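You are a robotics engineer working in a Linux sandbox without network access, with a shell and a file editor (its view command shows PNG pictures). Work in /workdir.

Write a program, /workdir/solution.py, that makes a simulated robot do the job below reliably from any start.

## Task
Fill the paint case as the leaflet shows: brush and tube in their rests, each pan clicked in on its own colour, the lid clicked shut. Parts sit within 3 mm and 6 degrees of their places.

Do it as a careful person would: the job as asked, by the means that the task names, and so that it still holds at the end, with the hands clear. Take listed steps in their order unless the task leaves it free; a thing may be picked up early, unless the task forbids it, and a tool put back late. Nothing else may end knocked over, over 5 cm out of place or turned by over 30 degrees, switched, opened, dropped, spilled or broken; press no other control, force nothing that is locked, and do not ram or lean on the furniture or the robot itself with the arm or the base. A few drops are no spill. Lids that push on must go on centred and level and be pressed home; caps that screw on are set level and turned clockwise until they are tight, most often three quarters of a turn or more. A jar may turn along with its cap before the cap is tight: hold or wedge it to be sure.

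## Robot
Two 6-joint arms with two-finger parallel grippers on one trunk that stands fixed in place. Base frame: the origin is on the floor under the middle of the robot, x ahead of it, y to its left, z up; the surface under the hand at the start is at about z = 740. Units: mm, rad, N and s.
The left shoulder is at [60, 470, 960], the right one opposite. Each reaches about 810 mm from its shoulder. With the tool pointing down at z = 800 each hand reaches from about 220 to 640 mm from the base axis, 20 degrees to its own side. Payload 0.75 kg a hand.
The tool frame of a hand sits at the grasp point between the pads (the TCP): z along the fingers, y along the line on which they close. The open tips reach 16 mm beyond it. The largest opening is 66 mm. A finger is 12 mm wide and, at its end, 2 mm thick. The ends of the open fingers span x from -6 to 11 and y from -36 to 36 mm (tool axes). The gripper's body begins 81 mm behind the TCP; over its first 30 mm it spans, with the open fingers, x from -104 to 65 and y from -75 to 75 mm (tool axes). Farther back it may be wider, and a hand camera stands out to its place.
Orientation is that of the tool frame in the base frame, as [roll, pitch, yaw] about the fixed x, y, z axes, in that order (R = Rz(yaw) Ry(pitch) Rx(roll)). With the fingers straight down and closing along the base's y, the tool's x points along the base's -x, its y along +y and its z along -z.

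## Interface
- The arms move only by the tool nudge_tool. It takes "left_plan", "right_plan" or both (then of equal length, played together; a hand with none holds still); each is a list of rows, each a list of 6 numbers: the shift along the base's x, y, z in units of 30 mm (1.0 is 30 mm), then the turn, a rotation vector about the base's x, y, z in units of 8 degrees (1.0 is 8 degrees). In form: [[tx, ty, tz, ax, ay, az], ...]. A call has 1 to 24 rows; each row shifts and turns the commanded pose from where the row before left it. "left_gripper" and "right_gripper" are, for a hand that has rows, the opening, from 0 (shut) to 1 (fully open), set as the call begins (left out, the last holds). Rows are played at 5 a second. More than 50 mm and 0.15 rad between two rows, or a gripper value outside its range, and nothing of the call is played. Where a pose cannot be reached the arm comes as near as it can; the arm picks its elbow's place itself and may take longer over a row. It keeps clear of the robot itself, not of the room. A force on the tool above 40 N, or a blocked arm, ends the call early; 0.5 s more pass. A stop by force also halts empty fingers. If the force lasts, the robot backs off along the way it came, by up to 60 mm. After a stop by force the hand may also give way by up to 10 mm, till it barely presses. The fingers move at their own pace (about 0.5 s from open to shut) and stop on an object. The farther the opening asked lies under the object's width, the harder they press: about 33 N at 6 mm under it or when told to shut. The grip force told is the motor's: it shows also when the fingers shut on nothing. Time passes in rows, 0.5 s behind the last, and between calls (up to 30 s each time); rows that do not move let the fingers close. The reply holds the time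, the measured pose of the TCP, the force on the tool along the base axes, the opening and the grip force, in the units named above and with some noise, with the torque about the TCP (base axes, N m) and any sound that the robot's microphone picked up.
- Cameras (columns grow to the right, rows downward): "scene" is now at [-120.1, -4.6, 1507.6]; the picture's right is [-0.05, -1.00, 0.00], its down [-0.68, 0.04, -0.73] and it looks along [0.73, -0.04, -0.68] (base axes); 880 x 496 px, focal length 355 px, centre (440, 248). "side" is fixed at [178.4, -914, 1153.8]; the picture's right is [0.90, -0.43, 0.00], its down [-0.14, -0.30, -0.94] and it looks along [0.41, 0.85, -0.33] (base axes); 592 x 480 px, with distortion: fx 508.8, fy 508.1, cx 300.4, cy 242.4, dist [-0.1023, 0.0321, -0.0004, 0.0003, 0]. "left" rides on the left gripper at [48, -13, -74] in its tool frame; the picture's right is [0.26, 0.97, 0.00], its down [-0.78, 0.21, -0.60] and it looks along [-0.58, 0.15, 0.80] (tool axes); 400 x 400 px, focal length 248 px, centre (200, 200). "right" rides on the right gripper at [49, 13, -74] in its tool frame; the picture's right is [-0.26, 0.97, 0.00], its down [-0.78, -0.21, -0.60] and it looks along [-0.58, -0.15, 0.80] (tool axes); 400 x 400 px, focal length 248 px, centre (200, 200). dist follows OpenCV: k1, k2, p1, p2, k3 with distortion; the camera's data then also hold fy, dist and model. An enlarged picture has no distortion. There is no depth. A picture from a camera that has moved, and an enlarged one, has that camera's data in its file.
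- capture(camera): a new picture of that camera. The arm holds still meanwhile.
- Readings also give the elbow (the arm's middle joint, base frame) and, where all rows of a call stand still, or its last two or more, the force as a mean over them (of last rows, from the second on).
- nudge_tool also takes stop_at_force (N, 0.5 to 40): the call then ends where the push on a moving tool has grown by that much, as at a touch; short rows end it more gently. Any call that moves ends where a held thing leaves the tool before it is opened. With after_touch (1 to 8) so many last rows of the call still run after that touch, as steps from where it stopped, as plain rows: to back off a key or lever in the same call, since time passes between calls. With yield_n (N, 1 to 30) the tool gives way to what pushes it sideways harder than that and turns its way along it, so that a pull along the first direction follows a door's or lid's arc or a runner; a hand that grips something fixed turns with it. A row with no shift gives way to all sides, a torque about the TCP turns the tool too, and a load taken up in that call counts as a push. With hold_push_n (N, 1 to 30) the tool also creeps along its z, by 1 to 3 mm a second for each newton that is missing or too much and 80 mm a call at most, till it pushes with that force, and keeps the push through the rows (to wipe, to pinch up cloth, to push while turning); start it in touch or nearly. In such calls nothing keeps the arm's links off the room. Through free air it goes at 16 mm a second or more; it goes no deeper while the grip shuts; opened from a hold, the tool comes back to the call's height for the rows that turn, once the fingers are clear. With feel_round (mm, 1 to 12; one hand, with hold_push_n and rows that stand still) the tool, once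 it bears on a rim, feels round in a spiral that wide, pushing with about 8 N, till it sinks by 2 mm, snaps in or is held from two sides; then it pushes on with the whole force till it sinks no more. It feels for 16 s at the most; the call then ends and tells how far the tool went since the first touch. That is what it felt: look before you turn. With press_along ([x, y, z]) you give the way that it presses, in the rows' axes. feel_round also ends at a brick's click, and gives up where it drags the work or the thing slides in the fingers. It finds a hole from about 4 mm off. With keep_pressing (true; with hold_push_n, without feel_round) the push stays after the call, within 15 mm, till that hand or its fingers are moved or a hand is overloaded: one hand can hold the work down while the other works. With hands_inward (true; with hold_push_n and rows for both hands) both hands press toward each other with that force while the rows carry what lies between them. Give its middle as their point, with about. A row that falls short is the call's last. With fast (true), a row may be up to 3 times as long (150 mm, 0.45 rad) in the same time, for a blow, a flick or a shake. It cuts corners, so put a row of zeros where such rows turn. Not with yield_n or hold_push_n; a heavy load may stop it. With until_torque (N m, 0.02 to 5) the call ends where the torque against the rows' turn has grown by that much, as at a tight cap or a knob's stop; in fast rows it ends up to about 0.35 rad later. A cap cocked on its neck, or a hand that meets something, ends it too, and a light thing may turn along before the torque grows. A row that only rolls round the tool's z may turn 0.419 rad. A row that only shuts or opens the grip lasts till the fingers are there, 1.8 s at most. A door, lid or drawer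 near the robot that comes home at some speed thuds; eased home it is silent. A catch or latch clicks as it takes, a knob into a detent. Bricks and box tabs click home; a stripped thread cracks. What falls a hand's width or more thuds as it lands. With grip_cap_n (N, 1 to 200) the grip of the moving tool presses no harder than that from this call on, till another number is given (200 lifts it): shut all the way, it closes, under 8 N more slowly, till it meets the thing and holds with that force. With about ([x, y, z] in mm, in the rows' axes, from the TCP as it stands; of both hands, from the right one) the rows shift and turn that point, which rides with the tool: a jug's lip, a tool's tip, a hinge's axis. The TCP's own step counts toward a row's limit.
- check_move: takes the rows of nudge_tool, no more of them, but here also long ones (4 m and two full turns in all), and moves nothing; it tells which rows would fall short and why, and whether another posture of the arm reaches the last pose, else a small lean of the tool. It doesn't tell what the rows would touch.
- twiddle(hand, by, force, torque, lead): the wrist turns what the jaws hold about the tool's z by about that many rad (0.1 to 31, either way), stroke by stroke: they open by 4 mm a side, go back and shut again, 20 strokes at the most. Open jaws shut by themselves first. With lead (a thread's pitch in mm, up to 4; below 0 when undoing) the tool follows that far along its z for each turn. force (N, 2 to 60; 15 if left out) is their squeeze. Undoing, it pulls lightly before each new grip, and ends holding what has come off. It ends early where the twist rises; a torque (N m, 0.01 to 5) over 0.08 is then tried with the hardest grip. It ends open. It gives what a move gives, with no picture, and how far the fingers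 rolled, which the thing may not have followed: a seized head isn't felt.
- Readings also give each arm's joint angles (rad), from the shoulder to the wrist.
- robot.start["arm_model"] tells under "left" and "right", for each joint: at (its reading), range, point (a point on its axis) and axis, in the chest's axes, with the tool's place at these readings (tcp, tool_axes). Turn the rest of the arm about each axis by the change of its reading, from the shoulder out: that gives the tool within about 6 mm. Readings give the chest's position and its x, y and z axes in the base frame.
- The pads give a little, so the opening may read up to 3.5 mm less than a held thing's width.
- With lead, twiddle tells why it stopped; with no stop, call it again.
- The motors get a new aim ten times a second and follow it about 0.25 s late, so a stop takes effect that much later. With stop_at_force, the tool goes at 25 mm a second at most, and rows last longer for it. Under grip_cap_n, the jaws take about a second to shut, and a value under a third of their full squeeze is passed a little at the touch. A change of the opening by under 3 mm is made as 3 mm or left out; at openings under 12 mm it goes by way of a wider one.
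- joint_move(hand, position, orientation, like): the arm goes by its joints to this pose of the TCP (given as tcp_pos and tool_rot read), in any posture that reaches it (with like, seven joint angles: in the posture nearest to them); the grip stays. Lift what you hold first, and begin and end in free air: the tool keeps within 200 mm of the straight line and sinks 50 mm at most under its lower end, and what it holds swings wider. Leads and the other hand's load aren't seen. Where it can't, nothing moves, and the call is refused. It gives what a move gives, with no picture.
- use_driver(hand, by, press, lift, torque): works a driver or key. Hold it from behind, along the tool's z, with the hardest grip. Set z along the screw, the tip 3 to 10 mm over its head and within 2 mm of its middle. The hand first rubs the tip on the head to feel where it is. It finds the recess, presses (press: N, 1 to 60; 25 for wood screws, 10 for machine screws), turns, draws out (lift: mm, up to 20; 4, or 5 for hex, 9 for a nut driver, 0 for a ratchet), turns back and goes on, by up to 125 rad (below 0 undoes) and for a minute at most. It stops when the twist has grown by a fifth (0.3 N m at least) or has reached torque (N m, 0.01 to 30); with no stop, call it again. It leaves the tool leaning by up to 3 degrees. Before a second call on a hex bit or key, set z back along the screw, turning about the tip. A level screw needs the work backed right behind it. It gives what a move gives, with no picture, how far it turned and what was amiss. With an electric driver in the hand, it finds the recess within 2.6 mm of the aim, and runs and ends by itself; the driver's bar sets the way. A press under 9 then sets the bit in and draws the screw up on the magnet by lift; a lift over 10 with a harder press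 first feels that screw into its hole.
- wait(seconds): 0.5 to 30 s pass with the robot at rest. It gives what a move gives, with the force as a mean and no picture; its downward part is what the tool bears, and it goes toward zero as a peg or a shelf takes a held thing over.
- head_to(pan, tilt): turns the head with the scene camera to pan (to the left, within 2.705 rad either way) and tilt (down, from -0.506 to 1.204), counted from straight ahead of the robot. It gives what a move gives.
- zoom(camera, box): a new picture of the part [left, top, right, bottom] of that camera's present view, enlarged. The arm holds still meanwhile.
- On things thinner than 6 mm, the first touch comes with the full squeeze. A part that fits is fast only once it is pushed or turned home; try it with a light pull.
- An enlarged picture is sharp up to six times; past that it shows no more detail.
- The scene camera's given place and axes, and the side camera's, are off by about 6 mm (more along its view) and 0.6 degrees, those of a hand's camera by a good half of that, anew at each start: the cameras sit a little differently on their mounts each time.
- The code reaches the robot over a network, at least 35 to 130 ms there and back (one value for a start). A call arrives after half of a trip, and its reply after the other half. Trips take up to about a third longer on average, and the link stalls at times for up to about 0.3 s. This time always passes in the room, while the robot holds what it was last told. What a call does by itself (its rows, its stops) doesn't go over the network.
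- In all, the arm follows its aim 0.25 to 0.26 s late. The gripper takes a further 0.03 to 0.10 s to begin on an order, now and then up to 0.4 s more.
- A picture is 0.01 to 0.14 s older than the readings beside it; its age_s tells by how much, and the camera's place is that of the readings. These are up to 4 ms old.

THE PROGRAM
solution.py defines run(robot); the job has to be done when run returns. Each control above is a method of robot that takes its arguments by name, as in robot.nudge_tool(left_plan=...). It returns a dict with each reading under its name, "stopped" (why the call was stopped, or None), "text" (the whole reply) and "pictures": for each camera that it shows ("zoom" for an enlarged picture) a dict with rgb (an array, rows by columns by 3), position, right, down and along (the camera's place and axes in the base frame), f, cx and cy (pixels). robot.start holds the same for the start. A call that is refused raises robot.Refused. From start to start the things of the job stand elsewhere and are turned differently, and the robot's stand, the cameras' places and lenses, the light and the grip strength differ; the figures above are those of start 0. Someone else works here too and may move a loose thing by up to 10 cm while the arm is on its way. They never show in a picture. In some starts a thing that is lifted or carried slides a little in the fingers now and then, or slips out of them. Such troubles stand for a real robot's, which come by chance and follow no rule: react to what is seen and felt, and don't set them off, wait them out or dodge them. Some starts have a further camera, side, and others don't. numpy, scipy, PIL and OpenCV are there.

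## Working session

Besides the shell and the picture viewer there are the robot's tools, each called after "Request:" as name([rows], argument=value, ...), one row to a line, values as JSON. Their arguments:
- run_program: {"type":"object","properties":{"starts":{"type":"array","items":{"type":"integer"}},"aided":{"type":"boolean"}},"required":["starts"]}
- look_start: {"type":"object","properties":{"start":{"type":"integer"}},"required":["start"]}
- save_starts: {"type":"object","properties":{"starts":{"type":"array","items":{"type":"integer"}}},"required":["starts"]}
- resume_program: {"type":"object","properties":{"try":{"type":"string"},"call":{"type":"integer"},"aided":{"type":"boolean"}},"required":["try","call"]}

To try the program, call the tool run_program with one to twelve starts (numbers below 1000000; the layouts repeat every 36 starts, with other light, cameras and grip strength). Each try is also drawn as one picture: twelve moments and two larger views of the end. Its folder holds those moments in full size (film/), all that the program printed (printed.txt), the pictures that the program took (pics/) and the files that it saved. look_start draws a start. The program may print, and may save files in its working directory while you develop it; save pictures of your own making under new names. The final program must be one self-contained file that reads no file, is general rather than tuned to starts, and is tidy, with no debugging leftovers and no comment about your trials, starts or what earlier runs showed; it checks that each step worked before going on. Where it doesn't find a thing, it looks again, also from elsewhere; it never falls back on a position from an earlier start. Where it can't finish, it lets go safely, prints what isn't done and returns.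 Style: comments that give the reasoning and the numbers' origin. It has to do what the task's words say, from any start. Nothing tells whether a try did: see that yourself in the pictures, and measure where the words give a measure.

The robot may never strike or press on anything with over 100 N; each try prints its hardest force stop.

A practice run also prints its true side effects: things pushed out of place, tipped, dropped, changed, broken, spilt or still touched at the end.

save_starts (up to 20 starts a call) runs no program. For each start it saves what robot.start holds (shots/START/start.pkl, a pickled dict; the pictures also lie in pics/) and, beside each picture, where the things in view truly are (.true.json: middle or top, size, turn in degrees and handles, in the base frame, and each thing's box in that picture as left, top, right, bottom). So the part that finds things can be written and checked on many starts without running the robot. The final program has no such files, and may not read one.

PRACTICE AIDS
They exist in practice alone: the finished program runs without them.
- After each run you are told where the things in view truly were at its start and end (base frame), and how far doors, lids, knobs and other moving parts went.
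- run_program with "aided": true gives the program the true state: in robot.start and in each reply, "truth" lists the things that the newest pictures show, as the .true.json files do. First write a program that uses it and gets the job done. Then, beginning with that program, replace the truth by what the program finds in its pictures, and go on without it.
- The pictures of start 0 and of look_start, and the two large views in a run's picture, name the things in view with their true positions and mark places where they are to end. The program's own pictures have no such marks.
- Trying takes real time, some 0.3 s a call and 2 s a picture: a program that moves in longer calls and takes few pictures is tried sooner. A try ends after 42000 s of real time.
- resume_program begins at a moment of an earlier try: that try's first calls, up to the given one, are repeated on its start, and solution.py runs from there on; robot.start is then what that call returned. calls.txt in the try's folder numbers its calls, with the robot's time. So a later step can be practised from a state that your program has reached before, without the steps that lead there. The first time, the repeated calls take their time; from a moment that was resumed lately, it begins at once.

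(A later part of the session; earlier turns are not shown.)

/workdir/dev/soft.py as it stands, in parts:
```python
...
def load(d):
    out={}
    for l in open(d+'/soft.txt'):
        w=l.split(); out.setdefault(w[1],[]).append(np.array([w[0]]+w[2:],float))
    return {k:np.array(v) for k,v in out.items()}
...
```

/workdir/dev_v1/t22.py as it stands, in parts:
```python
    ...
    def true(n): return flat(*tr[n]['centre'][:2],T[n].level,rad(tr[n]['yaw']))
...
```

```bash
cd /workdir; cut -c1-210 runs/022_start22/log.txt | grep -v "calib\|spot" | head -150
```

```text
6 == survey {'tray': [520, 219], 'tube': [622, 131], 'brush': [627, 262], 'red': [422, 251], 'yellow': [493, 296], 'orange': [543, -293], 'blue': [411, -292], 'purple': [524, 244], 'pink': [570, 139], 'green': 
6    off {'tube': 13, 'brush': 13, 'red': 14, 'yellow': 14, 'orange': 14, 'blue': 14, 'purple': 14, 'pink': 15, 'green': 14, 'teal': 14, 'brown': 14, 'grey': 14, 'white': 14, 'black': 14, 'lid': 14, 'case': 14}
23  slide ('right', array([44.5,  0. ,  2. ]), array([376., -54., 746.]), 13)
25  locate case KNOWN share 1.00 n 163 moved [ 2.5 -0.2  1.7] [ 0.   0.2 -0.1] at [481.5 -88.1 747.7] -76.8 true ([485.0, -87.0, 747.0], -77.0, 0)
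29  settle right 1.0 [ 0.1  0.6 -0.7] F [-0.7 -1.2 -0.7] lean 0 at [ 491.6 -131.5  765.5]
33  settle right 4.5 [1.7 0.7 4.2] F [-4.2 -3.2  0.3] lean 0 at [ 491.6 -131.4  749.5]
33 ## 33 Setback: something is in the fingers' way.
34  grip right 21.3 -> 21.4 F [-1.9 -1.3  1.5]
39 == survey {'tray': [525, 217], 'tube': [629, 130], 'brush': [632, 261], 'red': [427, 248], 'yellow': [497, 294], 'orange': [555, -295], 'blue': [424, -295], 'purple': [529, 242], 'pink': [577, 138], 'green':
39    off {'tube': 7, 'brush': 8, 'red': 8, 'yellow': 9, 'orange': 2, 'blue': 1, 'purple': 9, 'pink': 8, 'green': 9, 'teal': 9, 'brown': 2, 'grey': 3, 'white': 7, 'black': 7, 'lid': 2, 'case': 4}
39  slide ('right', array([44.5,  0. ,  2. ]), array([376., -54., 746.]), 13)
42  locate case KNOWN share 1.00 n 164 moved [ 2.7 -0.3  1.9] [ 0.1  0.2 -0. ] at [481.4 -88.3 747.9] -76.8 true ([485.0, -87.0, 747.0], -77.0, 0)
43  settle right 1.2 [ 0.2 -0.6 -1. ] F [4.2 2.9 0.1] lean 0 at [ 491.6 -131.7  765.7]
47  settle right 3.9 [ 1.4 -0.1  3.6] F [-3.5 -3.6  4.1] lean 0 at [ 491.6 -131.7  749.7]
47 ## 47 Setback: something is in the fingers' way.
48  grip right 21.6 -> 21.7 F [-4.6 -3.6  0.5]
53 == survey {'tray': [525, 217], 'tube': [629, 130], 'brush': [632, 261], 'red': [427, 248], 'yellow': [497, 294], 'orange': [555, -295], 'blue': [424, -295], 'purple': [529, 242], 'pink': [577, 138], 'green':
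53    off {'tube': 7, 'brush': 8, 'red': 8, 'yellow': 9, 'orange': 2, 'blue': 1, 'purple': 9, 'pink': 8, 'green': 9, 'teal': 9, 'brown': 2, 'grey': 3, 'white': 7, 'black': 7, 'lid': 2, 'case': 4}
53  slide ('right', array([44.5,  0. ,  2. ]), array([376., -54., 746.]), 13)
56  locate case KNOWN share 1.00 n 163 moved [ 2.4 -0.4  1.9] [ 0.1  0.2 -0. ] at [481.3 -88.  747.9] -76.8 true ([485.0, -87.0, 747.0], -77.0, 0)
60  settle right 2.1 [1.9 0.4 0.7] F [2.3 1.9 0. ] lean 0 at [ 491.4 -131.4  765.7]
64  settle right 4.1 [1.4 1.2 3.7] F [1.  0.8 6.8] lean 0 at [ 491.4 -131.4  749.7]
64 ## 64 Setback: something is in the fingers' way.
65  grip right 21.3 -> 21.4 F [2.4 2.1 4.6]
70 == survey {'tray': [525, 217], 'tube': [629, 130], 'brush': [632, 261], 'red': [427, 248], 'yellow': [497, 294], 'orange': [555, -295], 'blue': [424, -295], 'purple': [529, 242], 'pink': [577, 138], 'green':
70    off {'tube': 7, 'brush': 8, 'red': 8, 'yellow': 9, 'orange': 2, 'blue': 1, 'purple': 9, 'pink': 8, 'green': 9, 'teal': 9, 'brown': 2, 'grey': 3, 'white': 7, 'black': 7, 'lid': 2, 'case': 4}
70  slide ('right', array([44.5,  0. ,  2. ]), array([376., -54., 746.]), 13)
73  locate case KNOWN share 1.00 n 165 moved [ 2.5 -0.   1.7] [ 0.   0.2 -0. ] at [481.8 -88.2 747.7] -76.8 true ([485.0, -87.0, 747.0], -77.0, 0)
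77  settle right 1.1 [ 0.5  0.6 -0.8] F [ 1.5  1.1 -1. ] lean 0 at [ 491.9 -131.6  765.5]
81  settle right 4.8 [2.  1.6 4. ] F [-2.8 -1.   2.2] lean 0 at [ 491.9 -131.5  749.5]
81 ## 81 Setback: something is in the fingers' way.
82  grip right 20.6 -> 20.5 F [0.5 0.8 3.3]
87 == survey {'tray': [525, 217], 'tube': [629, 130], 'brush': [632, 261], 'red': [427, 248], 'yellow': [497, 294], 'orange': [555, -295], 'blue': [424, -295], 'purple': [529, 242], 'pink': [577, 138], 'green':
87    off {'tube': 7, 'brush': 8, 'red': 8, 'yellow': 9, 'orange': 2, 'blue': 1, 'purple': 9, 'pink': 8, 'green': 9, 'teal': 9, 'brown': 2, 'grey': 3, 'white': 7, 'black': 7, 'lid': 2, 'case': 4}
89  grip right 66.0 -> 66.0 F [0.8 0.1 0.3]
107  slide ('right', array([44.5,  0. ,  2. ]), array([328., -54., 746.]), -97)
110  locate case KNOWN share 0.99 n 171 moved [ 0.3 -0.2  0.5] [ 0.1 -0.  -0. ] at [481.6 -84.7 746.5] -77.5 true ([485.0, -87.0, 747.0], -77.0, 0)
112  settle right 1.4 [0.1 1.4 0.2] F [ 3.   3.4 -0.1] lean 0 at [ 491.2 -128.1  764.5]
116  settle right 1.7 [-0.7 -0.1 -1.6] F [-2.5 -2.7 -0.4] lean 0 at [ 491.3 -128.1  748.5]
117  grip right 0 -> 2.5 F [-0.1  0.5  0.5]
119  grip right 14 -> 14.3 F [ 0.7  1.2 -0.9]
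121  locate case KNOWN share 1.00 n 178 moved [ 0.5  1.3 -0.1] [ 0.1  0.1 -0.1] at [329.2 -54.7 745.9] -97.6 true ([333.0, -58.0, 747.0], -98.0, 0)
121  slide None
125 == survey {'tray': [529, 218], 'tube': [632, 130], 'brush': [636, 261], 'red': [431, 250], 'yellow': [502, 295], 'orange': [554, -295], 'blue': [422, -293], 'purple': [533, 243], 'pink': [580, 138], 'green'
125    off {'tube': 5, 'brush': 5, 'red': 5, 'yellow': 6, 'orange': 4, 'blue': 4, 'purple': 5, 'pink': 5, 'green': 5, 'teal': 5, 'brown': 4, 'grey': 4, 'white': 5, 'black': 5, 'lid': 4, 'case': 4}
139 == put_in tube t 258.2
147  move left 50.4 [290. 150. 747.]
152  locate tube LYING share 0.85 n 76 moved [ 2.7 -4.3  1. ] [ 0.  -0.   2.9] at [630.7 129.  753.3] -92.2 true ([634.0, 126.0, 754.0], -92.0, 0)
152  move left 40.2 [290. 150. 747.]
155  locate tube ENDWISE share 0.73 n 84 moved [ 0.5 -1.4  0.7] [-0.   0.1  0.2] at [629.2 128.6 754. ] -91.9 true ([634.0, 126.0, 754.0], -92.0, 0)
155  move left 25.8 [ 318.5 -138.   755. ]
158  settle left 0.9 [-0.1  0.3 -0.9] F [-2.   0.8 -0.9] lean 27 at [625.  134.1 764.9]
162  settle left 1.0 [ 0.3 -0.4  0.9] F [ 6.4 -3.1 -0.8] lean 27 at [627.2 127.2 750.7]
163  grip left 0 -> 13.0 F [-1.3  0.5 -0.3]
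166  locate case KNOWN share 0.66 n 72 moved [ 2.5 -2.1  0.2] [-0.1  0.   2.2] at [327.  -57.6 746.2] -95.2 true ([333.0, -58.0, 747.0], -98.0, 0)
169  settle left 0.6 [-0.1  0.5 -0.4] F [ 2.1 -2.4  0. ] lean 25 at [ 319.4 -141.8  762.2]
171   press 2 [-0.1  0.1 -1.2] [ 2.8 -7.7  2.1] 13.0
172  lower tube True [ 0.1  0.1 -1. ] [ 1.5 -2.6 -1.1]
173  grip left 21 -> 21.1 F [ 2.6 -5.6 -1.2]
177  locate tube KNOWN share 0.72 n 63 moved [-0.3 -0.9 -0.2] [ 0.   0.  -2.1] at [ 318.5 -140.2  755. ] -97.3 true ([321.0, -142.0, 755.0], -97.0, 23)
177  locate case KNOWN share 0.99 n 173 moved [-2.4  2.7  0.3] [ 0.   0.1 -2.3] at [329.9 -55.5 746.5] -97.5 true ([333.0, -58.0, 747.0], -98.0, 0)
177  inspect tube 0.72 miss [ 2.2 -0.2 -0.3] true (array([ 1.6, -0.2,  0. ]), 23)
177 == put_in tube t 337.6
179  move left 20.6 [290. 150. 747.]
181  locate tube LYING share 0.08 n 7 moved [-2.9  2.8  0.2] [ 0.  -0.  -1.5] at [513.9 136.8 752.5] 90.2 true ([321.0, -142.0, 755.0], -97.0, 23)
181  locate tube FALLEN share 0.11 n 11 moved [-0.   4.7 12.1] [-1.3 29.6 -2.7] at [511.8 139.6 764.5] 88.4 true ([321.0, -142.0, 755.0], -97.0, 23)
181 ## 181 Setback: the tube is not where it was.
182  grip left 66.0 -> 66.0 F [ 0.6 -0.7  1.1]
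187 == survey {'tray': [526, 219], 'tube': None, 'brush': [633, 261], 'red': [429, 251], 'yellow': [500, 296], 'orange': [553, -295], 'blue': [422, -294], 'purple': [530, 243], 'pink': [577, 139], 'green': [565
187    off {'brush': 5, 'red': 6, 'yellow': 6, 'orange': 4, 'blue': 4, 'purple': 5, 'pink': 5, 'green': 6, 'teal': 6, 'brown': 4, 'grey': 5, 'white': 5, 'black': 5, 'lid': 4, 'case': 5}
187  slide ('right', array([44.5,  0. ,  2. ]), array([340., -54., 746.]), -98)
190  locate case KNOWN share 0.99 n 168 moved [-0.2 -0.2  0.2] [ 0.1  0.  -0. ] at [328.9 -55.1 746.2] -97.6 true ([333.0, -58.0, 747.0], -98.0, 0)
191  settle right 0.9 [-0.7 -0.2  0.5] F [-2.4 -1.8  0.2] lean 0 at [323.  -99.2 764.2]
193  settle right 1.2 [0.5 1.1 0.1] F [ 2.1  2.8 -0.3] lean 0 at [323.  -99.2 748.2]
194  grip right 0 -> 2.5 F [-0.5 -0.4  0.2]
196  grip right 14 -> 14.3 F [-1.2 -1.1 -1.1]
198  locate case KNOWN share 0.99 n 167 moved [ 0.4 -3.   0.4] [0.1 0.  0.4] at [337.  -54.  746.4] -97.1 true ([341.0, -57.0, 747.0], -97.0, 0)
198  slide None
202 == survey {'tray': [526, 219], 'tube': None, 'brush': [633, 261], 'red': [429, 251], 'yellow': [500, 296], 'orange': [553, -295], 'blue': [422, -294], 'purple': [531, 243], 'pink': [577, 139], 'green': [565
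202    off {'brush': 5, 'red': 6, 'yellow': 6, 'orange': 4, 'blue': 4, 'purple': 5, 'pink': 6, 'green': 6, 'teal': 6, 'brown': 4, 'grey': 5, 'white': 5, 'black': 5, 'lid': 4, 'case': 5}
216 == put_in tube t 415.4
224  move right 4.4 [ 327.  -137.1  755. ]
226  locate tube LYING share 0.88 n 82 moved [ 0.5 -0.6  2.7] [-0.  -0.1  0. ] at [ 325.6 -148.4  755.9] -96.6 true ([329.0, -151.0, 757.0], -98.0, 23)
226  locate case KNOWN share 1.00 n 111 moved [-0.1 -0.2  0.5] [ 0. -0. -0.] at [337.  -54.3 746.5] -97.1 true ([341.0, -57.0, 747.0], -97.0, 0)
226  move right 4.1 [ 326.7 -137.   755.5]
229  locate tube ENDWISE share 0.64 n 72 moved [-0.8  0.5  0.3] [ 0.  -0.  -0.8] at [ 326.2 -147.7  756.2] -97.4 true ([329.0, -151.0, 757.0], -98.0, 23)
229  locate case KNOWN share 0.94 n 148 moved [ 0.   0.7 -0.2] [-0.1 -0.   0. ] at [337.7 -54.4 746.4] -97.1 true ([341.0, -57.0, 747.0], -97.0, 0)
229  move right 2.3 [ 327.4 -137.1  755.4]
230  settle right 0.9 [ 0.3 -0.8 -0.4] F [-0.1 -0.3  0.4] lean 15 at [ 325.8 -150.7  767.9]
232  settle right 1.0 [0.4 0.9 0.3] F [-0.5 -0.2 -0.3] lean 15 at [ 326.3 -146.7  752.5]
233  grip right 0 -> 20.5 F [1.1 1.  0. ]
233 ## 233 Setback: the fingers missed the tube.
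234  grip right 27.5 -> 27.3 F [ 1.4  0.6 -0.8]
239 == survey {'tray': [526, 219], 'tube': [326, -148], 'brush': [633, 261], 'red': [429, 251], 'yellow': [500, 296], 'orange': [553, -295], 'blue': [422, -294], 'purple': [530, 243], 'pink': [577, 139], 'green
239    off {'tube': 5, 'brush': 5, 'red': 6, 'yellow': 6, 'orange': 4, 'blue': 4, 'purple': 5, 'pink': 6, 'green': 6, 'teal': 5, 'brown': 4, 'grey': 5, 'white': 5, 'black': 5, 'lid': 4, 'case': 4}
239  slide None
239 == put_in tube t 458.6
245  move right 4.4 [ 327.3 -137.2  755. ]
247  locate tube LYING share 0.86 n 80 moved [ 0.4 -0.6  2.7] [-0.  -0.1  0.1] at [ 326.1 -148.6  755.9] -96.7 true ([330.0, -151.0, 757.0], -98.0, 23)
247  locate case KNOWN share 1.00 n 105 moved [-0.1 -0.   0.4] [ 0. -0. -0.] at [337.4 -54.4 746.4] -97.0 true ([341.0, -57.0, 747.0], -97.0, 0)
247  move right 4.1 [ 327.3 -137.1  755.4]
250  locate tube ENDWISE share 0.64 n 72 moved [-1.1  0.3 -0.2] [ 0. -0. -1.] at [ 326.5 -147.5  755.7] -97.7 true ([330.0, -151.0, 757.0], -98.0, 23)
250  locate case KNOWN share 0.94 n 151 moved [-0.2  0.6 -0.3] [-0.  0.  0.] at [338.  -54.3 746.1] -97.0 true ([341.0, -57.0, 747.0], -97.0, 0)
250  move right 4.1 [ 327.9 -137.   755.1]
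251  settle right 0.4 [0.4 0.2 0.1] F [-0.3 -0.9  0.1] lean 0 at [ 326.5 -147.4  766.7]
252  settle right 1.1 [-0.6  0.1 -1. ] F [-1.5 -1.8 -1.7] lean 0 at [ 326.5 -147.5  750.7]
253  grip right 0 -> 20.5 F [-1.5 -2.3  0.1]
253 ## 253 Setback: the fingers missed the tube.
254  grip right 27.5 -> 27.3 F [0.1 0.4 0.7]
259 == survey {'tray': [526, 218], 'tube': [325, -148], 'brush': [633, 261], 'red': [429, 251], 'yellow': [500, 296], 'orange': [553, -295], 'blue': [422, -294], 'purple': [530, 243], 'pink': [577, 139], 'green
259    off {'tube': 5, 'brush': 5, 'red': 6, 'yellow': 6, 'orange': 4, 'blue': 4, 'purple': 5, 'pink': 6, 'green': 6, 'teal': 6, 'brown': 4, 'grey': 5, 'white': 5, 'black': 5, 'lid': 4, 'case': 5}
259  slide None
259 == put_in tube t 498.2
271  move left 5.6 [ 326.8 -137.   755. ]
273  locate tube LYING share 0.09 n 8 moved [-1.5 -4.5  0.2] [ 0.  -0.   0.8] at [413.  131.3 752.7] 35.8 true ([329.0, -151.0, 757.0], -98.0, 23)
273  locate tube FALLEN share 0.12 n 12 moved [-16.   12.1   3.6] [  1.7  -4.8 -20.2] at [391.6 136.5 756.1] 14.7 true ([329.0, -151.0, 757.0], -98.0, 23)
273 ## 273 Setback: the tube is not where it was.
274  grip left 66.0 -> 66.0 F [ 0.1  0.1 -0.3]
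277 ## 277 Not in place: tube, brush, red, yellow, orange, blue, purple, pink, green, teal, brown, grey, white, black, lid.
278 VERDICT ['tube [11.5 -0.5  2. ]', 'brush [-308.7  255.5   -1. ]', 'red [-293.9   18.3   -2. ]', 'yellow [-271.3   83.3   -2. ]', 'orange [268.9 207.6  -2. ]', 'blue [132.   76.5  -2. ]', 'purple [-375.3  11
```

```bash
cd /workdir; grep -h "inspect \(tube\|brush\)" runs/022_start*/log.txt | cut -c1-150; python3 - <<'E'
import json,glob
f=sorted(glob.glob('/workdir/shots/22/*.true.json')+glob.glob('/workdir/shots/22/pics/*.true.json'))
print(f)
d=json.load(open([x for x in f if 'scene' in x][0]))
for t in (d if isinstance(d,list) else d['things']):
    if any(k in t['name'] for k in ('tube','brush','lid','red','case')): print(t)
E
cat dev/t32.py; cat dev/t28.py
```

```text
81  inspect tube 0.90 miss [ 2.7 -0.1  0.6] true (array([ 2. , -0.4,  0. ]), 0)
106  inspect tube 0.06 miss [ 0.1  0.2 -0.2] true (array([-0.1,  0.5,  0. ]), 0)
131  inspect brush 0.11 miss [-0.3  0.1  0.9] true (array([-1.5,  0.7,  0. ]), 22)
495  inspect tube 0.10 miss [ 0.3 -0.  -0.8] true (array([-0.1,  0.5,  0. ]), 0)
497  inspect brush 0.36 miss [-0.6  0.9  0.3] true (array([-0.7,  1.3,  0. ]), 22)
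118  inspect tube 0.07 miss [-0.2 -0.1  0.1] true (array([-0.1,  0.3,  0. ]), 0)
138  inspect brush 0.14 miss [ 0.4 -0.1  1.3] true (array([0.1, 0. , 0. ]), 15)
436  inspect tube 0.29 miss [-0.4 -0.8  0.1] true (array([-1.1,  0.6,  0. ]), 0)
438  inspect brush 0.21 miss [ 0.3 -0.6  0.3] true (array([-1.2, -0.6,  0. ]), 22)
177  inspect tube 0.72 miss [ 2.2 -0.2 -0.3] true (array([ 1.6, -0.2,  0. ]), 23)
80  inspect tube 0.31 miss [-0.9 -0.2 -0.1] true (array([-1.1, -0.5,  0. ]), 0)
104  inspect brush 0.94 miss [-2.8  0.3 -0.1] true (array([-2.2,  0.7,  0. ]), 22)
127  inspect brush 0.11 miss [ 0.3 -0.   0.6] true (array([-0.1,  0.2,  0. ]), 22)
485  inspect tube 0.22 miss [-0.6  0.3 -0.5] true (array([-0.3, -0.8,  0. ]), 0)
487  inspect brush 0.42 miss [1.1 0.7 1.2] true (array([1.1, 0.1, 0. ]), 22)
144  inspect tube 0.14 miss [-0.2  0.4  0.3] true (array([-0.7,  1.4,  0. ]), 91)
173  inspect brush 0.37 miss [1.  0.4 0.8] true (array([ 0.8, -0. ,  0. ]), 45)
533  inspect tube 0.30 miss [-0.4  0.8 -0.4] true (array([-0.8,  0.4,  0. ]), 90)
535  inspect brush 0.30 miss [ 0.5  0.7 -0. ] true (array([ 0.8, -0. ,  0. ]), 45)
99  inspect tube 0.57 miss [ 1.7 -0.3  0.1] true (array([ 1.5, -0.3,  0. ]), 23)
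122  inspect tube 0.57 miss [-1.7 -0.3  0.2] true (array([-1.3, -0.6,  0. ]), 18)
141  inspect tube 0.89 miss [-2.7 -0.1 -0.4] true (array([-2.1, -0. ,  0. ]), 23)
164  inspect tube 0.24 miss [-0.5 -0.5 -0.4] true (array([ 0.1, -0.4,  0. ]), 21)
199  inspect brush 0.08 miss [ 0.1 -0.2  1.2] true (array([-0.2,  0.2,  0. ]), 0)
531  inspect tube 0.06 miss [ 0.1  0.1 -0.7] true (array([-0.5,  0.2,  0. ]), 23)
533  inspect brush 0.26 miss [ 0.3 -0.7  0.8] true (array([-0.2, -0.5,  0. ]), 0)
['/workdir/shots/22/pics/000_left.true.json', '/workdir/shots/22/pics/000_right.true.json', '/workdir/shots/22/pics/000_scene.true.json', '/workdir/shots/22/pics/000_side.true.json']
{'name': 'paint case', 'centre': [485.0, -87.0, 747.0], 'size': [256.0, 134.0, 15.0], 'yaw': -77.0, 'tilt': 0, 'foot_top_z': [740.0, 755.0], 'box': [360, 269, 453, 331]}
{'name': 'short brush', 'centre': [639.0, 257.0, 754.0], 'size': [152.0, 10.0, 10.0], 'yaw': -92.0, 'tilt': 0, 'foot_top_z': [749.0, 759.0], 'box': [263, 275, 315, 285]}
{'name': 'paint tube', 'centre': [634.0, 126.0, 754.0], 'size': [66.0, 14.0, 14.0], 'yaw': -92.0, 'tilt': 0, 'foot_top_z': [747.0, 761.0], 'box': [321, 269, 343, 277]}
{'name': 'red paint pan', 'centre': [435.0, 246.0, 751.0], 'size': [30.0, 30.0, 14.0], 'yaw': -169.0, 'tilt': 0, 'foot_top_z': [744.0, 758.0], 'box': [282, 329, 295, 341]}
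{'name': 'case lid', 'centre': [523.0, -434.0, 762.0], 'size': [256.0, 134.0, 37.0], 'yaw': -1.0, 'tilt': 0, 'foot_top_z': [744.0, 781.0], 'box': [479, 235, 545, 300]}
import sys; sys.path.insert(0,'/workdir/dev')
from core import *
import pickle,json,glob
np.set_printoptions(precision=1,suppress=True,linewidth=160)
def pic(f):
    d=json.load(open(f[:-4]+'.json')); d['rgb']=cv2.imread(f)[...,::-1].copy(); return d
class Fake:
    def __init__(s,st,d): s.start=st; s.d=d
    def capture(s,camera): return {'pictures':{camera:pic(sorted(glob.glob(f'{s.d}/pics/*_{camera}.png'))[1])}}
ims=[]
for s in map(int,sys.argv[1:]):
    st=pickle.load(open(f'/workdir/shots/{s}/start.pkl','rb')); R=Fake(st,f'/workdir/runs/022_start{s}')
    for h in('left','right'):
        E=Eye(Arm(R,h)); m0=E.mount; E.find_fingers(); d=difference(m0@E.fingers.pose,np.eye(4)); print(s,h,d[:3],np.degrees(d[3:]),'share %.2f'%E.fingers.share,E.fingers.count,np.sqrt(np.diag(E.fingers.covariance))[:3])
        if s==int(sys.argv[1]):
            p=st['pictures'][h]; rgb=np.maximum(p['rgb'],R.capture(h)['pictures'][h]['rgb']); V=View(rgb,p['f'],(p['cx'],p['cy']),E.mount); im=cv2.resize(rgb[...,::-1],None,fx=2,fy=2)
            for side in 1,-1: cv2.polylines(im,[(cv2.convexHull(V.project(finger(66,side,(0,25))).astype(np.float32))*32-8).astype(np.int32)],True,(255,0,255),1,cv2.LINE_AA,4)
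            ims.append(im[200:560])
cv2.imwrite('/workdir/pics/a.png',np.hstack(ims))
import sys,time,json,glob; sys.path.insert(0,'/workdir/dev')
from core import *
import pickle
np.set_printoptions(precision=1,suppress=True,linewidth=160)
class Fake:
    def __init__(s,st): s.start=st
NAMES={'tube':'paint tube','brush':'short brush','lid':'case lid','case':'paint case'}
def world(s):
    st=pickle.load(open(f'/workdir/shots/{s}/start.pkl','rb')); tr={}
    for f in glob.glob(f'/workdir/shots/{s}/**/*.true.json',recursive=True):
        d=json.load(open(f)); d=d if isinstance(d,list) else [v for v in d.values() if isinstance(v,list)][0]
        tr.update({t['name']:t for t in d})
    arms=[Arm(Fake(st),h) for h in('left','right')]; P=all_pieces(); case=Case(P)
    for t in P+[case]:
        k=tr.get(NAMES.get(t.name,t.name+' paint pan'))
        if k: t.pose=flat(*k['centre'][:2],t.level if t.name in('lid','case') else k['centre'][2],rad(k['yaw']))
    N={p.name:p for p in P}; trays=[]
    if N['brush'].pose is not None: trays.append(Thing('tray',[],solids=TRAY_SOLIDS+TRAY_RESTS,pose=N['brush'].pose@flat(0,0,-10,np.pi/2)@flat(-105,-47.5,0)))
    p=st['pictures']['scene']; V=View(p['rgb'],p['f'],(p['cx'],p['cy']),camera_pose(p)); g=np.stack(np.meshgrid(np.arange(240,700,10),np.arange(-450,450,10),[740]),-1)[:,:,0]
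    g=V.at(V.project(g)).reshape(-1,3); V.white=np.nanmedian(g[g.max(1)>100],axis=0)
    if N['grey'].pose is not None and N['blue'].pose is not None:
        a,b=N['grey'].pose[:3,3],N['blue'].pose[:3,3]; trays.append(Thing('tray',[],solids=TRAY_SOLIDS,pose=flat(*(a+b)[:2]/2,744,np.arctan2(*(a-b)[1::-1]))@flat(0,-91,0)))
    return arms,P,case,trays
if __name__=='__main__':
  ims=[]
  for s in map(int,sys.argv[1:]):
    arms,P,case,trays=world(s); miss=[p.name for p in P if p.pose is None]; P=[p for p in P if p.pose is not None]
    loads=[(arms[p.name in('blue','orange','brown','grey','lid')],p) for p in P]; t0=time.time(); out=[f"{awkwardness(case.pose[None],loads)[0]:.0f}"]; c0=case.pose
    for k in range(4):
        r=plan_slide(arms,case,trays,P)
        if r is None: break
        arm,grip,goal=r; out.append(f"{arm.side[0]}{grip[0,3]:.0f}/{np.degrees(np.arccos(-grip[2,2])):.0f}>({goal[0,3]:.0f},{goal[1,3]:.0f},{np.degrees(yaw_of(goal)):.0f},d{np.degrees(wrap(yaw_of(goal)-yaw_of(case.pose))):.0f})={awkwardness(goal[None],loads)[0]:.1f}"); case.pose=goal
    t1=time.time(); o=[]
    im=np.clip((Ground(P+trays+[case]).heights-735)*8,0,255).astype(np.uint8); cv2.drawContours(im,[cv2.convexHull((apply(c0,FOOTPRINT)[:,1::-1]-[-700,100]).astype(np.int32))],0,255,2); ims.append(cv2.resize(im[700:50:-1,1300:100:-1],None,fx=.25,fy=.25,interpolation=cv2.INTER_AREA))
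    for arm,p in loads:
        try: m=plan_move(arms,p,case.pose@p.seat,Ground(P+trays+[case],p))
        except Trouble: o.append(p.name+' NONE'); continue
        stop=not np.allclose(m.target,case.pose@p.seat)
        if m.strain>9 or stop: o.append(f"{p.name} {m.strain:.0f}/{np.degrees(np.arccos(-m.hand[2,2])):.0f}"+" STOP"*stop+f" open {m.opening}")
        p.pose=case.pose@p.seat
    print(s,*out,miss or '',f'{t1-t0:.1f}s {time.time()-t1:.1f}s',*o,flush=True)
  while len(ims)%6: ims.append(ims[0]*0)
  cv2.imwrite('/workdir/pics/a.png',np.vstack([np.hstack(ims[i:i+6]) for i in range(0,len(ims),6)]))
```

```bash
cd /workdir; cut -c1-200 runs/022_start8/log.txt | grep -v "calib\|spot" | awk '$1>=74 && $1<=165'; cd dev; python3 t32.py 22 3 8
```

```text
77  locate tube LYING share 0.84 n 72 moved [-0.9 -4.6 -1.3] [-0.   0.  -0.3] at [605.9 222.3 751. ] -8.3 true ([604.0, 228.0, 751.0], -8.0, 0)
77  move left 17.6 [318.7 -44.5 755. ]
80  locate tube ENDWISE share 0.72 n 78 moved [ 1.4 -0.9  0.6] [ 0.   0.1 -0. ] at [607.2 221.2 751.6] -8.3 true ([604.0, 228.0, 751.0], -8.0, 0)
80  move left 17.6 [318.7 -44.5 755. ]
81  settle left 1.4 [ 1.  -0.4  0.8] F [ 3.8 -1.1 -1.3] lean 9 at [606.1 224.9 762.9]
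84  settle left 1.1 [-0.4 -1.  -0.2] F [-3.6  1.8 -0.6] lean 9 at [608.1 223.2 747.1]
85  grip left 0 -> 12.9 F [ 5.1 -1.9  0.9]
88  locate case KNOWN share 1.00 n 121 moved [ 0.4 -1.5  0.9] [ 0. -0. -0.] at [382.9   7.9 746.9] -141.9 true ([384.0, 10.0, 747.0], -142.0, 0)
91  settle left 0.8 [-0.1  0.  -0.8] F [-2.   4.   0.1] lean 8 at [316.2 -44.5 760.5]
93   press 2 [ 0.2 -0.4  0.1] [-2.4  2.1  2.9] 12.9
94  lower tube True [ 0.8 -1.2  2. ] [ 1.1 -1.   0.8]
95  grip left 21 -> 21.1 F [ 1.8 -3.4 -0.1]
99  locate tube KNOWN share 0.94 n 83 moved [ 1.8 -0.5 -0.1] [-0.  -0.  -0.3] at [315.7 -44.3 755.8] -142.2 true ([317.0, -41.0, 755.0], -142.0, 23)
99  locate case KNOWN share 0.99 n 182 moved [ 0.1  0.3 -0.1] [-0.   0.  -0.3] at [383.    7.5 746.7] -142.2 true ([384.0, 11.0, 747.0], -142.0, 0)
99  inspect tube 0.57 miss [ 1.7 -0.3  0.1] true (array([ 1.5, -0.3,  0. ]), 23)
99 == put_in tube t 194.8
99  move right 0.2 [317.2 -43.5 755.7]
104  locate tube LYING share 0.87 n 76 moved [-2.3 -0.5 -1. ] [ 0.  0. -0.] at [317.1 -42.5 754.7] -142.2 true ([317.0, -41.0, 755.0], -142.0, 23)
104  locate case KNOWN share 0.99 n 193 moved [-2.  -0.5 -0.5] [-0.1  0.1  0. ] at [384.3   9.2 746.2] -142.2 true ([384.0, 11.0, 747.0], -142.0, 0)
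104  move right 1.2 [318.5 -41.9 755.1]
107  locate tube ENDWISE share 0.82 n 89 moved [ 1.3  0.6 -0.9] [ 0.  -0.  -0.1] at [316.4 -43.7 753.8] -142.3 true ([317.0, -41.0, 755.0], -142.0, 23)
107  locate case KNOWN share 0.99 n 161 moved [ 1.5  0.4 -0. ] [-0.1  0.1 -0. ] at [383.3   8.  746.2] -142.2 true ([384.0, 11.0, 747.0], -142.0, 0)
107  move right 4.1 [317.5 -43.1 755. ]
109  settle right 1.5 [ 0.  -1.1 -0.9] F [-0.5 -0.6  0.8] lean 0 at [316.4 -43.7 764.8]
110  settle right 1.1 [ 0.2 -1.   0.4] F [ 0.  -1.8  0.1] lean 0 at [316.4 -43.7 748.8]
111  grip right 0 -> 12.9 F [-0.4 -0.4  0.4]
113  locate case KNOWN share 1.00 n 86 moved [0.1 0.3 0. ] [-0.   0.   0.2] at [383.4   7.7 746.2] -142.0 true ([384.0, 11.0, 747.0], -142.0, 0)
114  settle right 0.8 [-0.3  0.7 -0.3] F [-0.9 -0.7 -0.8] lean 0 at [317.7 -43.6 759.5]
116   press 2 [0.6 1.5 2. ] [-0.1 -1.3  0.8] 12.9
117  lower tube True [0.9 1.8 1.9] [-0.9 -1.1 -0.3]
118  grip right 21 -> 21.1 F [ 2.5  2.1 -0.3]
122  locate tube KNOWN share 0.89 n 78 moved [-2.5 -0.2 -0.2] [ 0.   0.  -0.1] at [319.6 -41.9 754.8] -142.2 true ([319.0, -39.0, 755.0], -142.0, 18)
122  locate case KNOWN share 0.99 n 193 moved [-0.8  0.2 -0.5] [-0.  -0.1  0. ] at [384.2   8.1 745.7] -142.0 true ([384.0, 11.0, 747.0], -142.0, 0)
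122  inspect tube 0.57 miss [-1.7 -0.3  0.2] true (array([-1.3, -0.6,  0. ]), 18)
122 == put_in tube t 238.5
122  move right 0.6 [318.5 -43.2 754.6]
124  locate tube LYING share 0.86 n 76 moved [ 0.  -0.4 -0.2] [ 0.   0.  -0.2] at [319.4 -41.6 754.6] -142.3 true ([319.0, -39.0, 755.0], -142.0, 18)
124  locate case KNOWN share 1.00 n 196 moved [-0.  -0.2  0.3] [ 0. -0. -0.] at [384.1   8.3 746. ] -142.1 true ([384.0, 11.0, 747.0], -142.0, 0)
124  move right 0.9 [318.4 -43.  754.9]
127  locate tube ENDWISE share 0.79 n 86 moved [ 0.7  0.5 -0.5] [0.  0.  0.2] at [319.2 -42.4 754.1] -142.1 true ([319.0, -39.0, 755.0], -142.0, 18)
127  locate case KNOWN share 0.99 n 164 moved [0.9 0.2 0.4] [-0.   0.1  0. ] at [383.5   7.6 746.3] -142.0 true ([384.0, 11.0, 747.0], -142.0, 0)
127  move right 4.3 [317.8 -43.7 755.1]
128  settle right 0.4 [-0.1  0.3 -0.2] F [ 0.5  0.8 -0.1] lean 0 at [319.2 -42.4 765.1]
129  settle right 0.6 [-0.2  0.5  0.2] F [ 2.4  1.1 -1.2] lean 0 at [319.2 -42.4 749.1]
130  grip right 0 -> 12.9 F [2.6 4.5 0.4]
132  locate case KNOWN share 0.99 n 88 moved [ 0.  -0.  -0.3] [ 0.   0.1 -0.1] at [383.4   7.6 746. ] -142.1 true ([384.0, 11.0, 747.0], -142.0, 0)
133  settle right 0.4 [0.3 0.1 0.2] F [-0.7  1.   0.4] lean 0 at [318.3 -43.1 758.8]
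135   press 2 [0.9 0.8 2.4] [-0.1  0.7  0.8] 12.9
136  lower tube True [1.8 1.3 2.4] [ 1.5  1.3 -0.5]
137  grip right 21 -> 21.1 F [ 0.3 -0.1  0.4]
141  locate tube KNOWN share 0.85 n 75 moved [-3.7 -0.6 -0.4] [ 0.   0.  -0.1] at [320.2 -40.9 754.4] -142.3 true ([320.0, -39.0, 755.0], -142.0, 23)
141  locate case KNOWN share 0.99 n 193 moved [-1.  -0.5 -0.1] [-0.  -0.1  0. ] at [383.9   8.6 745.9] -142.1 true ([384.0, 11.0, 747.0], -142.0, 0)
141  inspect tube 0.89 miss [-2.7 -0.1 -0.4] true (array([-2.1, -0. ,  0. ]), 23)
141 == put_in tube t 271.0
141  move right 1.4 [318.1 -42.6 754.8]
143  locate tube LYING share 0.88 n 78 moved [ 0.   0.3 -0. ] [0.  0.  0.1] at [320.4 -41.2 754.4] -142.2 true ([320.0, -39.0, 755.0], -142.0, 23)
143  locate case KNOWN share 1.00 n 192 moved [ 0.   0.2 -0. ] [ 0. -0.  0.] at [384.    8.4 745.9] -142.1 true ([384.0, 11.0, 747.0], -142.0, 0)
143  move right 1.2 [318.3 -42.8 754.9]
146  locate tube ENDWISE share 0.80 n 87 moved [ 0.7  0.4 -0.2] [ 0.   0.  -0.1] at [320.  -41.9 754.2] -142.3 true ([320.0, -39.0, 755.0], -142.0, 23)
146  locate case KNOWN share 0.99 n 166 moved [0.9 0.2 0.3] [-0.1  0.1  0. ] at [383.4   7.7 746.2] -142.1 true ([384.0, 11.0, 747.0], -142.0, 0)
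146  move right 3.5 [317.7 -43.5 755. ]
147  settle right 0.9 [-0.2 -0.4 -0.8] F [-0.7 -1.8  0.2] lean 0 at [320.  -42.  765.2]
149  settle right 1.3 [-0.5 -0.5 -1.1] F [ 1.   1.3 -0.7] lean 0 at [320.  -41.9 749.2]
150  grip right 0 -> 12.9 F [ 1.1  2.5 -0.1]
152  locate case KNOWN share 1.00 n 88 moved [0.1 0.  0. ] [ 0.   0.1 -0. ] at [383.4   7.6 746.2] -142.1 true ([384.0, 11.0, 747.0], -142.0, 0)
156  settle right 0.9 [-0.6 -0.5  0.4] F [ 0.8  1.1 -0.8] lean 0 at [317.2 -43.9 758. ]
158   press 2 [-0.3  1.1  1.7] [0.4 2.4 0.3] 12.9
159  lower tube True [-0.3  1.   1.8] [ 0.9  0.5 -0.6]
160  grip right 21 -> 21.1 F [ 0.8  0.4 -0.6]
164  locate tube KNOWN share 0.90 n 79 moved [-1.7 -0.8 -0.5] [ 0.   0.  -0.1] at [318.5 -41.9 754.4] -142.2 true ([318.0, -40.0, 755.0], -142.0, 21)
164  locate case KNOWN share 1.00 n 192 moved [-1.2 -0.3 -0.3] [ 0.  -0.1  0. ] at [384.1   8.6 745.9] -142.1 true ([384.0, 11.0, 747.0], -142.0, 0)
164  inspect tube 0.24 miss [-0.5 -0.5 -0.4] true (array([ 0.1, -0.4,  0. ]), 21)
164 == put_in brush t 308.1
164  move left 1.1 [414.9  32.5 755. ]
22 left [-1.9  2.2  1.4] [-0.   0.1 -0.1] share 0.65 80 [0.1 0.1 0.1]
22 right [-0.7  1.2  3.6] [ 0.  -0.1  0.1] share 0.62 78 [0.1 0.1 0.2]
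3 left [ 1.4 -1.2 -0.3] [-0.   0.  -0.1] share 0.63 74 [0.1 0.1 0.2]
3 right [-0.9 -0.1 -3.5] [ 0.2 -0.1 -0.3] share 0.64 74 [0.1 0.1 0.2]
8 left [ 1.3 -1.4  0.8] [ 0.1  0.  -0.2] share 0.62 74 [0.1 0.1 0.2]
8 right [ 1.3  0.2 -2.4] [ 0.  -0.1 -0. ] share 0.62 71 [0.1 0.1 0.2]
```

```bash
cd /workdir; for s in 0 3 8 20 33; do echo "start $s: lower T/F $(grep -c 'lower .* True' runs/022_start$s/log.txt) $(grep -c 'lower .* False' runs/022_start$s/log.txt)  push T/F $(grep -c 'push .* True' runs/022_start$s/log.txt) $(grep -c 'push .* False' runs/022_start$s/log.txt) put_in $(grep -c '== put_in' runs/022_start$s/log.txt) FAR $(grep -c FAR runs/022_start$s/log.txt)"; done; grep -h "inspect" runs/022_start{0,3,8,20,33}/log.txt | grep -v "tube\|brush" | cut -c1-120; grep -h "FAR" runs/022_start{0,3,8,20,33}/log.txt
```

```text
start 0: lower T/F 17 0  push T/F 13 0 put_in 18 FAR 0
start 3: lower T/F 16 1  push T/F 12 0 put_in 16 FAR 0
start 8: lower T/F 18 1  push T/F 13 0 put_in 19 FAR 0
start 20: lower T/F 15 0  push T/F 12 0 put_in 16 FAR 0
start 33: lower T/F 15 3  push T/F 13 0 put_in 17 FAR 0
161  inspect red 0.29 miss [0.2 0.8 0.8] true (array([0. , 0.1, 2. ]), 0)
185  inspect yellow 0.19 miss [0.2 0.5 0.7] true (array([0.8, 0.9, 2. ]), 0)
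215  inspect orange 0.02 miss [0.  0.  1.2] true (array([-0.4, -0.1,  2. ]), 0)
239  inspect blue 0.05 miss [-0.   0.1  0.8] true (array([0.5, 0.2, 2. ]), 0)
269  inspect purple 0.10 miss [ 0.3 -0.1  1.3] true (array([ 0.1, -0.1,  2. ]), 0)
294  inspect pink 0.15 miss [ 0.3 -0.3  1. ] true (array([ 0.3, -1.1,  2. ]), 0)
319  inspect green 0.07 miss [-0.2  0.2  1.5] true (array([-0.1, -0.2,  2. ]), 0)
346  inspect teal 1.13 miss [2.8 2.  0.9] true (array([1.8, 0.9, 3. ]), 14)
368  inspect teal 0.42 miss [ 0.3  1.2 -1. ] true (array([-0.4,  1.2,  2. ]), 0)
397  inspect brown 0.13 miss [-0.4 -0.1  0.7] true (array([-0.5, -0.3,  2. ]), 0)
425  inspect grey 0.40 miss [ 1.2 -0.1  3. ] true (array([-0.4, -0.5,  2. ]), 0)
458  inspect white 0.24 miss [-0.5 -0.6  2.3] true (array([0.2, 1.1, 2. ]), 0)
483  inspect black 0.28 miss [ 0.7 -0.4  2.6] true (array([0.1, 1.3, 2. ]), 0)
518  inspect lid 0.12 miss [0.1 0.3 1.9] true (array([0.1, 1.4, 1. ]), 0)
154  inspect red 0.10 miss [-0.   0.3  1.3] true (array([0.3, 0.7, 2. ]), 0)
183  inspect yellow 0.41 miss [-1.   0.7  0.6] true (array([-0.6,  0.4,  2. ]), 0)
217  inspect orange 0.28 miss [-0.8  0.1  0.7] true (array([-0.6, -0. ,  2. ]), 0)
245  inspect blue 0.15 miss [ 0.3 -0.3  0.6] true (array([-0.1, -1.5,  2. ]), 0)
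275  inspect purple 0.10 miss [-0.3  0.2  1.5] true (array([-0.4,  0.6,  2. ]), 0)
301  inspect pink 0.03 miss [-0.1  0.   1.2] true (array([-0.2,  0.7,  2. ]), 0)
328  inspect green 0.11 miss [ 0.2 -0.3  1.2] true (array([0.2, 0.4, 2. ]), 0)
357  inspect teal 0.12 miss [-0.4  0.   0.6] true (array([-0.7,  0.3,  2. ]), 0)
383  inspect brown 0.16 miss [-0.2 -0.4  0.4] true (array([0. , 0.3, 2. ]), 0)
422  inspect grey 0.33 miss [0.5 0.8 2.5] true (array([-0.3,  0. ,  2. ]), 0)
452  inspect white 0.06 miss [-0.1 -0.2  0.6] true (array([-0.4, -0.1,  2. ]), 0)
475  inspect black 0.26 miss [ 0.6 -0.5  2.2] true (array([ 0.1, -0.8,  2. ]), 0)
220  inspect red 0.07 miss [-0.2  0.1  0.5] true (array([-0.3, -0.6,  2. ]), 0)
254  inspect yellow 0.29 miss [-0.4  0.8  0.4] true (array([-0.5, -0.7,  2. ]), 0)
284  inspect orange 0.11 miss [-0.1  0.3  1.1] true (array([-0.1, -0.3,  2. ]), 0)
310  inspect blue 0.24 miss [-0.6  0.5  0.3] true (array([-0.5,  0.5,  2. ]), 0)
339  inspect purple 0.09 miss [0.3 0.  1. ] true (array([-0.1, -0.5,  2. ]), 0)
362  inspect pink 0.09 miss [ 0.3 -0.   0.7] true (array([ 0.1, -0.2,  2. ]), 0)
388  inspect green 0.13 miss [0.4 0.1 1.4] true (array([0.1, 0.5, 2. ]), 0)
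416  inspect teal 0.17 miss [-0.5 -0.   1.7] true (array([ 0.1, -0.2,  2. ]), 0)
446  inspect brown 0.17 miss [-0.3 -0.4  1. ] true (array([-0.9, -0.4,  2. ]), 0)
475  inspect grey 0.81 miss [2.3 0.8 3.5] true (array([-0.5, -0.5,  2. ]), 0)
500  inspect white 0.42 miss [-0.8 -0.9  2.3] true (array([0.7, 0.2, 2. ]), 0)
524  inspect black 0.12 miss [-0.2 -0.3  1.6] true (array([-0.3, -0.6,  2. ]), 0)
558  inspect lid 0.17 miss [0.3 0.4 2.3] true (array([0., 0., 1.]), 0)
154  inspect red 0.31 miss [0.7 0.7 0.7] true (array([ 0.1, -0.4,  2. ]), 0)
178  inspect yellow 0.20 miss [0.5 0.2 1. ] true (array([ 0.5, -0. ,  2. ]), 0)
207  inspect orange 0.25 miss [ 0.6 -0.4  1.9] true (array([-0.8, -0.4,  2. ]), 0)
235  inspect blue 0.09 miss [-0.1  0.3  1.7] true (array([-0.1,  0.5,  2. ]), 0)
260  inspect purple 0.18 miss [0.5 0.3 1.2] true (array([-0. ,  0.2,  2. ]), 0)
284  inspect pink 0.08 miss [0.1 0.2 0.6] true (array([ 0. , -0.1,  2. ]), 0)
306  inspect green 0.12 miss [0.2 0.3 0.9] true (array([ 0. , -0.2,  2. ]), 0)
327  inspect teal 0.24 miss [-0.4  0.6  0.1] true (array([-0.9, -0.1,  2. ]), 0)
355  inspect brown 0.06 miss [0.  0.2 1.1] true (array([-0.3, -0.8,  2. ]), 0)
381  inspect grey 0.51 miss [ 0.3 -1.5  3.8] true (array([-0.1,  0.7,  2. ]), 0)
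426  inspect black 0.60 miss [-1.7 -0.6  4.6] true (array([-0.1,  0.4,  2. ]), 0)
464  inspect lid 0.17 miss [-0.2 -0.4  0.7] true (array([0., 0., 1.]), 0)
191  inspect red 0.15 miss [-0.4 -0.   1.3] true (array([-1.3,  0.3,  2. ]), 0)
221  inspect yellow 0.16 miss [-0.4 -0.2  1. ] true (array([-0.7,  0.2,  2. ]), 0)
253  inspect orange 0.11 miss [0.3 0.1 1.7] true (array([-0.5,  0.2,  2. ]), 0)
280  inspect blue 0.15 miss [0.3 0.3 0.9] true (array([0.3, 0.2, 2. ]), 0)
308  inspect purple 0.08 miss [ 0.1 -0.2  1.1] true (array([0.1, 0.2, 2. ]), 0)
340  inspect pink 0.05 miss [ 0.1 -0.1  1.1] true (array([-0.1,  0.2,  2. ]), 0)
368  inspect green 0.05 miss [0.1 0.1 1.1] true (array([-0.1, -0.2,  2. ]), 0)
414  inspect teal 0.13 miss [-0.  -0.4  0. ] true (array([-0.3, -0.2,  2. ]), 0)
442  inspect brown 0.12 miss [0.  0.4 1.1] true (array([ 0.1, -0.2,  2. ]), 0)
468  inspect grey 0.47 miss [-1.1  0.9  3. ] true (array([ 0.5, -0.2,  2. ]), 0)
498  inspect white 0.81 miss [2.1 1.3 3.4] true (array([-0.3, -0.1,  2. ]), 0)
524  inspect black 0.38 miss [-1.  -0.5  0.3] true (array([-0.7, -0.1,  2. ]), 0)
559  inspect lid 0.15 miss [-0.4  0.3  0.8] true (array([0., 0., 1.]), 0)
```

```bash
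cd /workdir; f() { cut -c1-200 runs/022_start$1/log.txt | grep -v "calib\|spot\|off {" | awk -v a=$2 -v b=$3 '$1>=a && $1<=b'; echo; }; f 33 372 384; f 0 126 137; f 33 98 113; f 8 220 235
```

```text
372   press 11 [-0.7  0.5  0.4] [ 3.2 -5.4 16.6] 0.0
373    REPLY nudge_tool None ['heard: snap']
373   press 14 [-0.5  0.4 -0.1] [ 0.9 -0.5 16.4] 0.0
374  push green True
374 == put_in teal t 653.5
374  move left 2.8 [384.1 -72.1 753.3]
377  locate teal LYING share 0.95 n 81 moved [0.5 1.  1.1] [ 0.  -0.   0.2] at [495.  269.9 752.1] 101.4 true ([499.0, 275.0, 751.0], 90.0, 0)
377  move left 2.8 [384.1 -72.1 753.3]
379  settle left 0.9 [-0.6 -0.6  0.4] F [-0.9  1.6 -0.9] lean 15 at [492.6 271.1 769.3]
382  settle left 1.0 [-0.1 -0.9 -0.5] F [-1.4  1.2 -0.5] lean 15 at [496.2 269.2 753.8]
383  grip left 0 -> 0.0 F [ 0.   0.2 -0.8]
383 ## 383 Setback: the fingers missed the teal.
384  grip left 7.0 -> 5.9 F [ 0.3 -0.6 -0.5]

126  lower brush True [ 1.4 -0.7  2.6] [ 1.1 -1.2 -0.7]
127  grip left 17 -> 16.8 F [ 1.3 -1.6 -0.4]
131  locate brush KNOWN share 0.92 n 100 moved [0.2 1.  0.8] [ 0.  -0.   0.1] at [400.6  25.3 756.1] -128.9 true ([403.0, 24.0, 755.0], -129.0, 22)
131  locate case KNOWN share 1.00 n 200 moved [0.5 0.8 0. ] [-0.1 -0.1 -0. ] at [375.8  -5.1 746.4] -129.1 true ([377.0, -7.0, 747.0], -129.0, 0)
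131  inspect brush 0.11 miss [-0.3  0.1  0.9] true (array([-1.5,  0.7,  0. ]), 22)
131 == put_in red t 254.5
131  move left 1.5 [415.7 -13.  753.3]
133  locate red LYING share 0.96 n 77 moved [ 2.2  0.9 -0.3] [-0.   0.1 -0.5] at [495.9 267.7 750.7] -46.8 true ([499.0, 265.0, 751.0], 91.0, 0)
133  move left 1.5 [415.7 -13.  753.3]
134  settle left 1.2 [0.7 0.8 0.5] F [-2.2  0.2 -1.3] lean 8 at [494.7 268.3 767.7]
135  settle left 0.3 [ 0.2 -0.3  0. ] F [-2.6  0.8 -0.2] lean 8 at [496.7 267.3 751.9]
136  grip left 0 -> 0.0 F [ 1.3 -1.1 -0.7]
136 ## 136 Setback: the fingers missed the red.
137  grip left 7.0 -> 5.9 F [-0.8  0.6 -1.4]

98  lower tube False [ 3.5 -1.7  9. ] [ 1.2 -3.2  3.8]
100  locate case KNOWN share 0.70 n 63 moved [-1.9  1.5  1.2] [ 0.1 -0.1 -2. ] at [353.5  27.7 746. ] 109.4 true ([348.0, 17.0, 747.0], 96.0, 0)
104  settle left 1.2 [ 0.5  0.3 -1.1] F [-1.6  3.5  0.5] lean 36 at [325.2 108.  762.6]
106   press 2 [ 1.4 -0.5  7.3] [ 1.6 -1.6 16.6] 12.9
107  lower tube False [ 1.4 -0.7  7.3] [ 2.4 -2.1  2.7]
108  grip left 21 -> 21.0 F [ 2.6 -2.   0.1]
112  locate tube KNOWN share 0.85 n 76 moved [-5.5 -6.   0.2] [ -0.   -0.  -12.4] at [333.4 103.1 755.6] 96.9 true ([338.0, 105.0, 755.0], 96.0, 90)
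112  locate case KNOWN share 0.41 n 53 moved [-5.4  2.9  0.1] [-0.  -0.  -6.8] at [352.6  21.6 746. ] 102.5 true ([348.0, 17.0, 747.0], 96.0, 0)
112 ## 112 Setback: the case is not where it was.
113  grip left 66.0 -> 66.1 F [ 0.2 -1.3 -1.1]

220  locate red KNOWN share 0.88 n 72 moved [-0.3 -0.4 -0.4] [-0.1 -0.  -0.2] at [420.1  -9.9 754. ] -142.4 true ([420.0, -5.0, 755.0], -179.0, 0)
220  locate case KNOWN share 1.00 n 139 moved [-0.1 -0.5  0.5] [-0.  -0.  -0.1] at [382.9   6.9 746.5] -142.2 true ([383.0, 11.0, 747.0], -142.0, 0)
220  inspect red 0.07 miss [-0.2  0.1  0.5] true (array([-0.3, -0.6,  2. ]), 0)
221  settle left 0.5 [-0.3  0.1 -0.4] F [-3.3  4.2 -1.3] lean 8 at [422.5 -13.3 771.1]
223    REPLY nudge_tool None ['heard: snap']
223   press 8 [0.2 0.3 0.2] [-0.5  1.1 10.4] 0.0
224  push red True
224 == put_in yellow t 411.7
224  move left 1.4 [480.   36.7 753.6]
227  locate yellow LYING share 0.00 n 0 moved [1.1 0.1 0. ] [-0.  0.  0.] at [510.9 431.8 750.8] 48.0 true ([471.0, 471.0, 751.0], 88.0, 0)
227  locate yellow FALLEN share 0.00 n 0 moved [ 1.3 -0.3  0.4] [ 0. -0. -0.] at [511.2 431.7 751.1] 48.0 true ([471.0, 471.0, 751.0], 88.0, 0)
227 ## 227 Setback: the yellow is not where it was.
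228  grip left 66.0 -> 65.3 F [ 0.  -0.8 -0.2]
233 == survey {'tray': [532, 356], 'yellow': [473, 472], 'orange': [584, -175], 'blue': [449, -169], 'purple': [440, 350], 'pink': [568, 354], 'green': [576, 429], 'teal': [445, 443], 'brown': [523, -
233  slide None
233 == put_in yellow t 427.2
233  move left 1.5 [480.4  37.5 753.1]
235  locate yellow LYING share 0.87 n 73 moved [-7.1 -1.6  0.1] [ 0.   0.  -0.2] at [477.3 466.3 751.1] 113.2 true ([471.0, 471.0, 751.0], 88.0, 0)
235  move left 1.5 [480.4  37.5 753.1]
```

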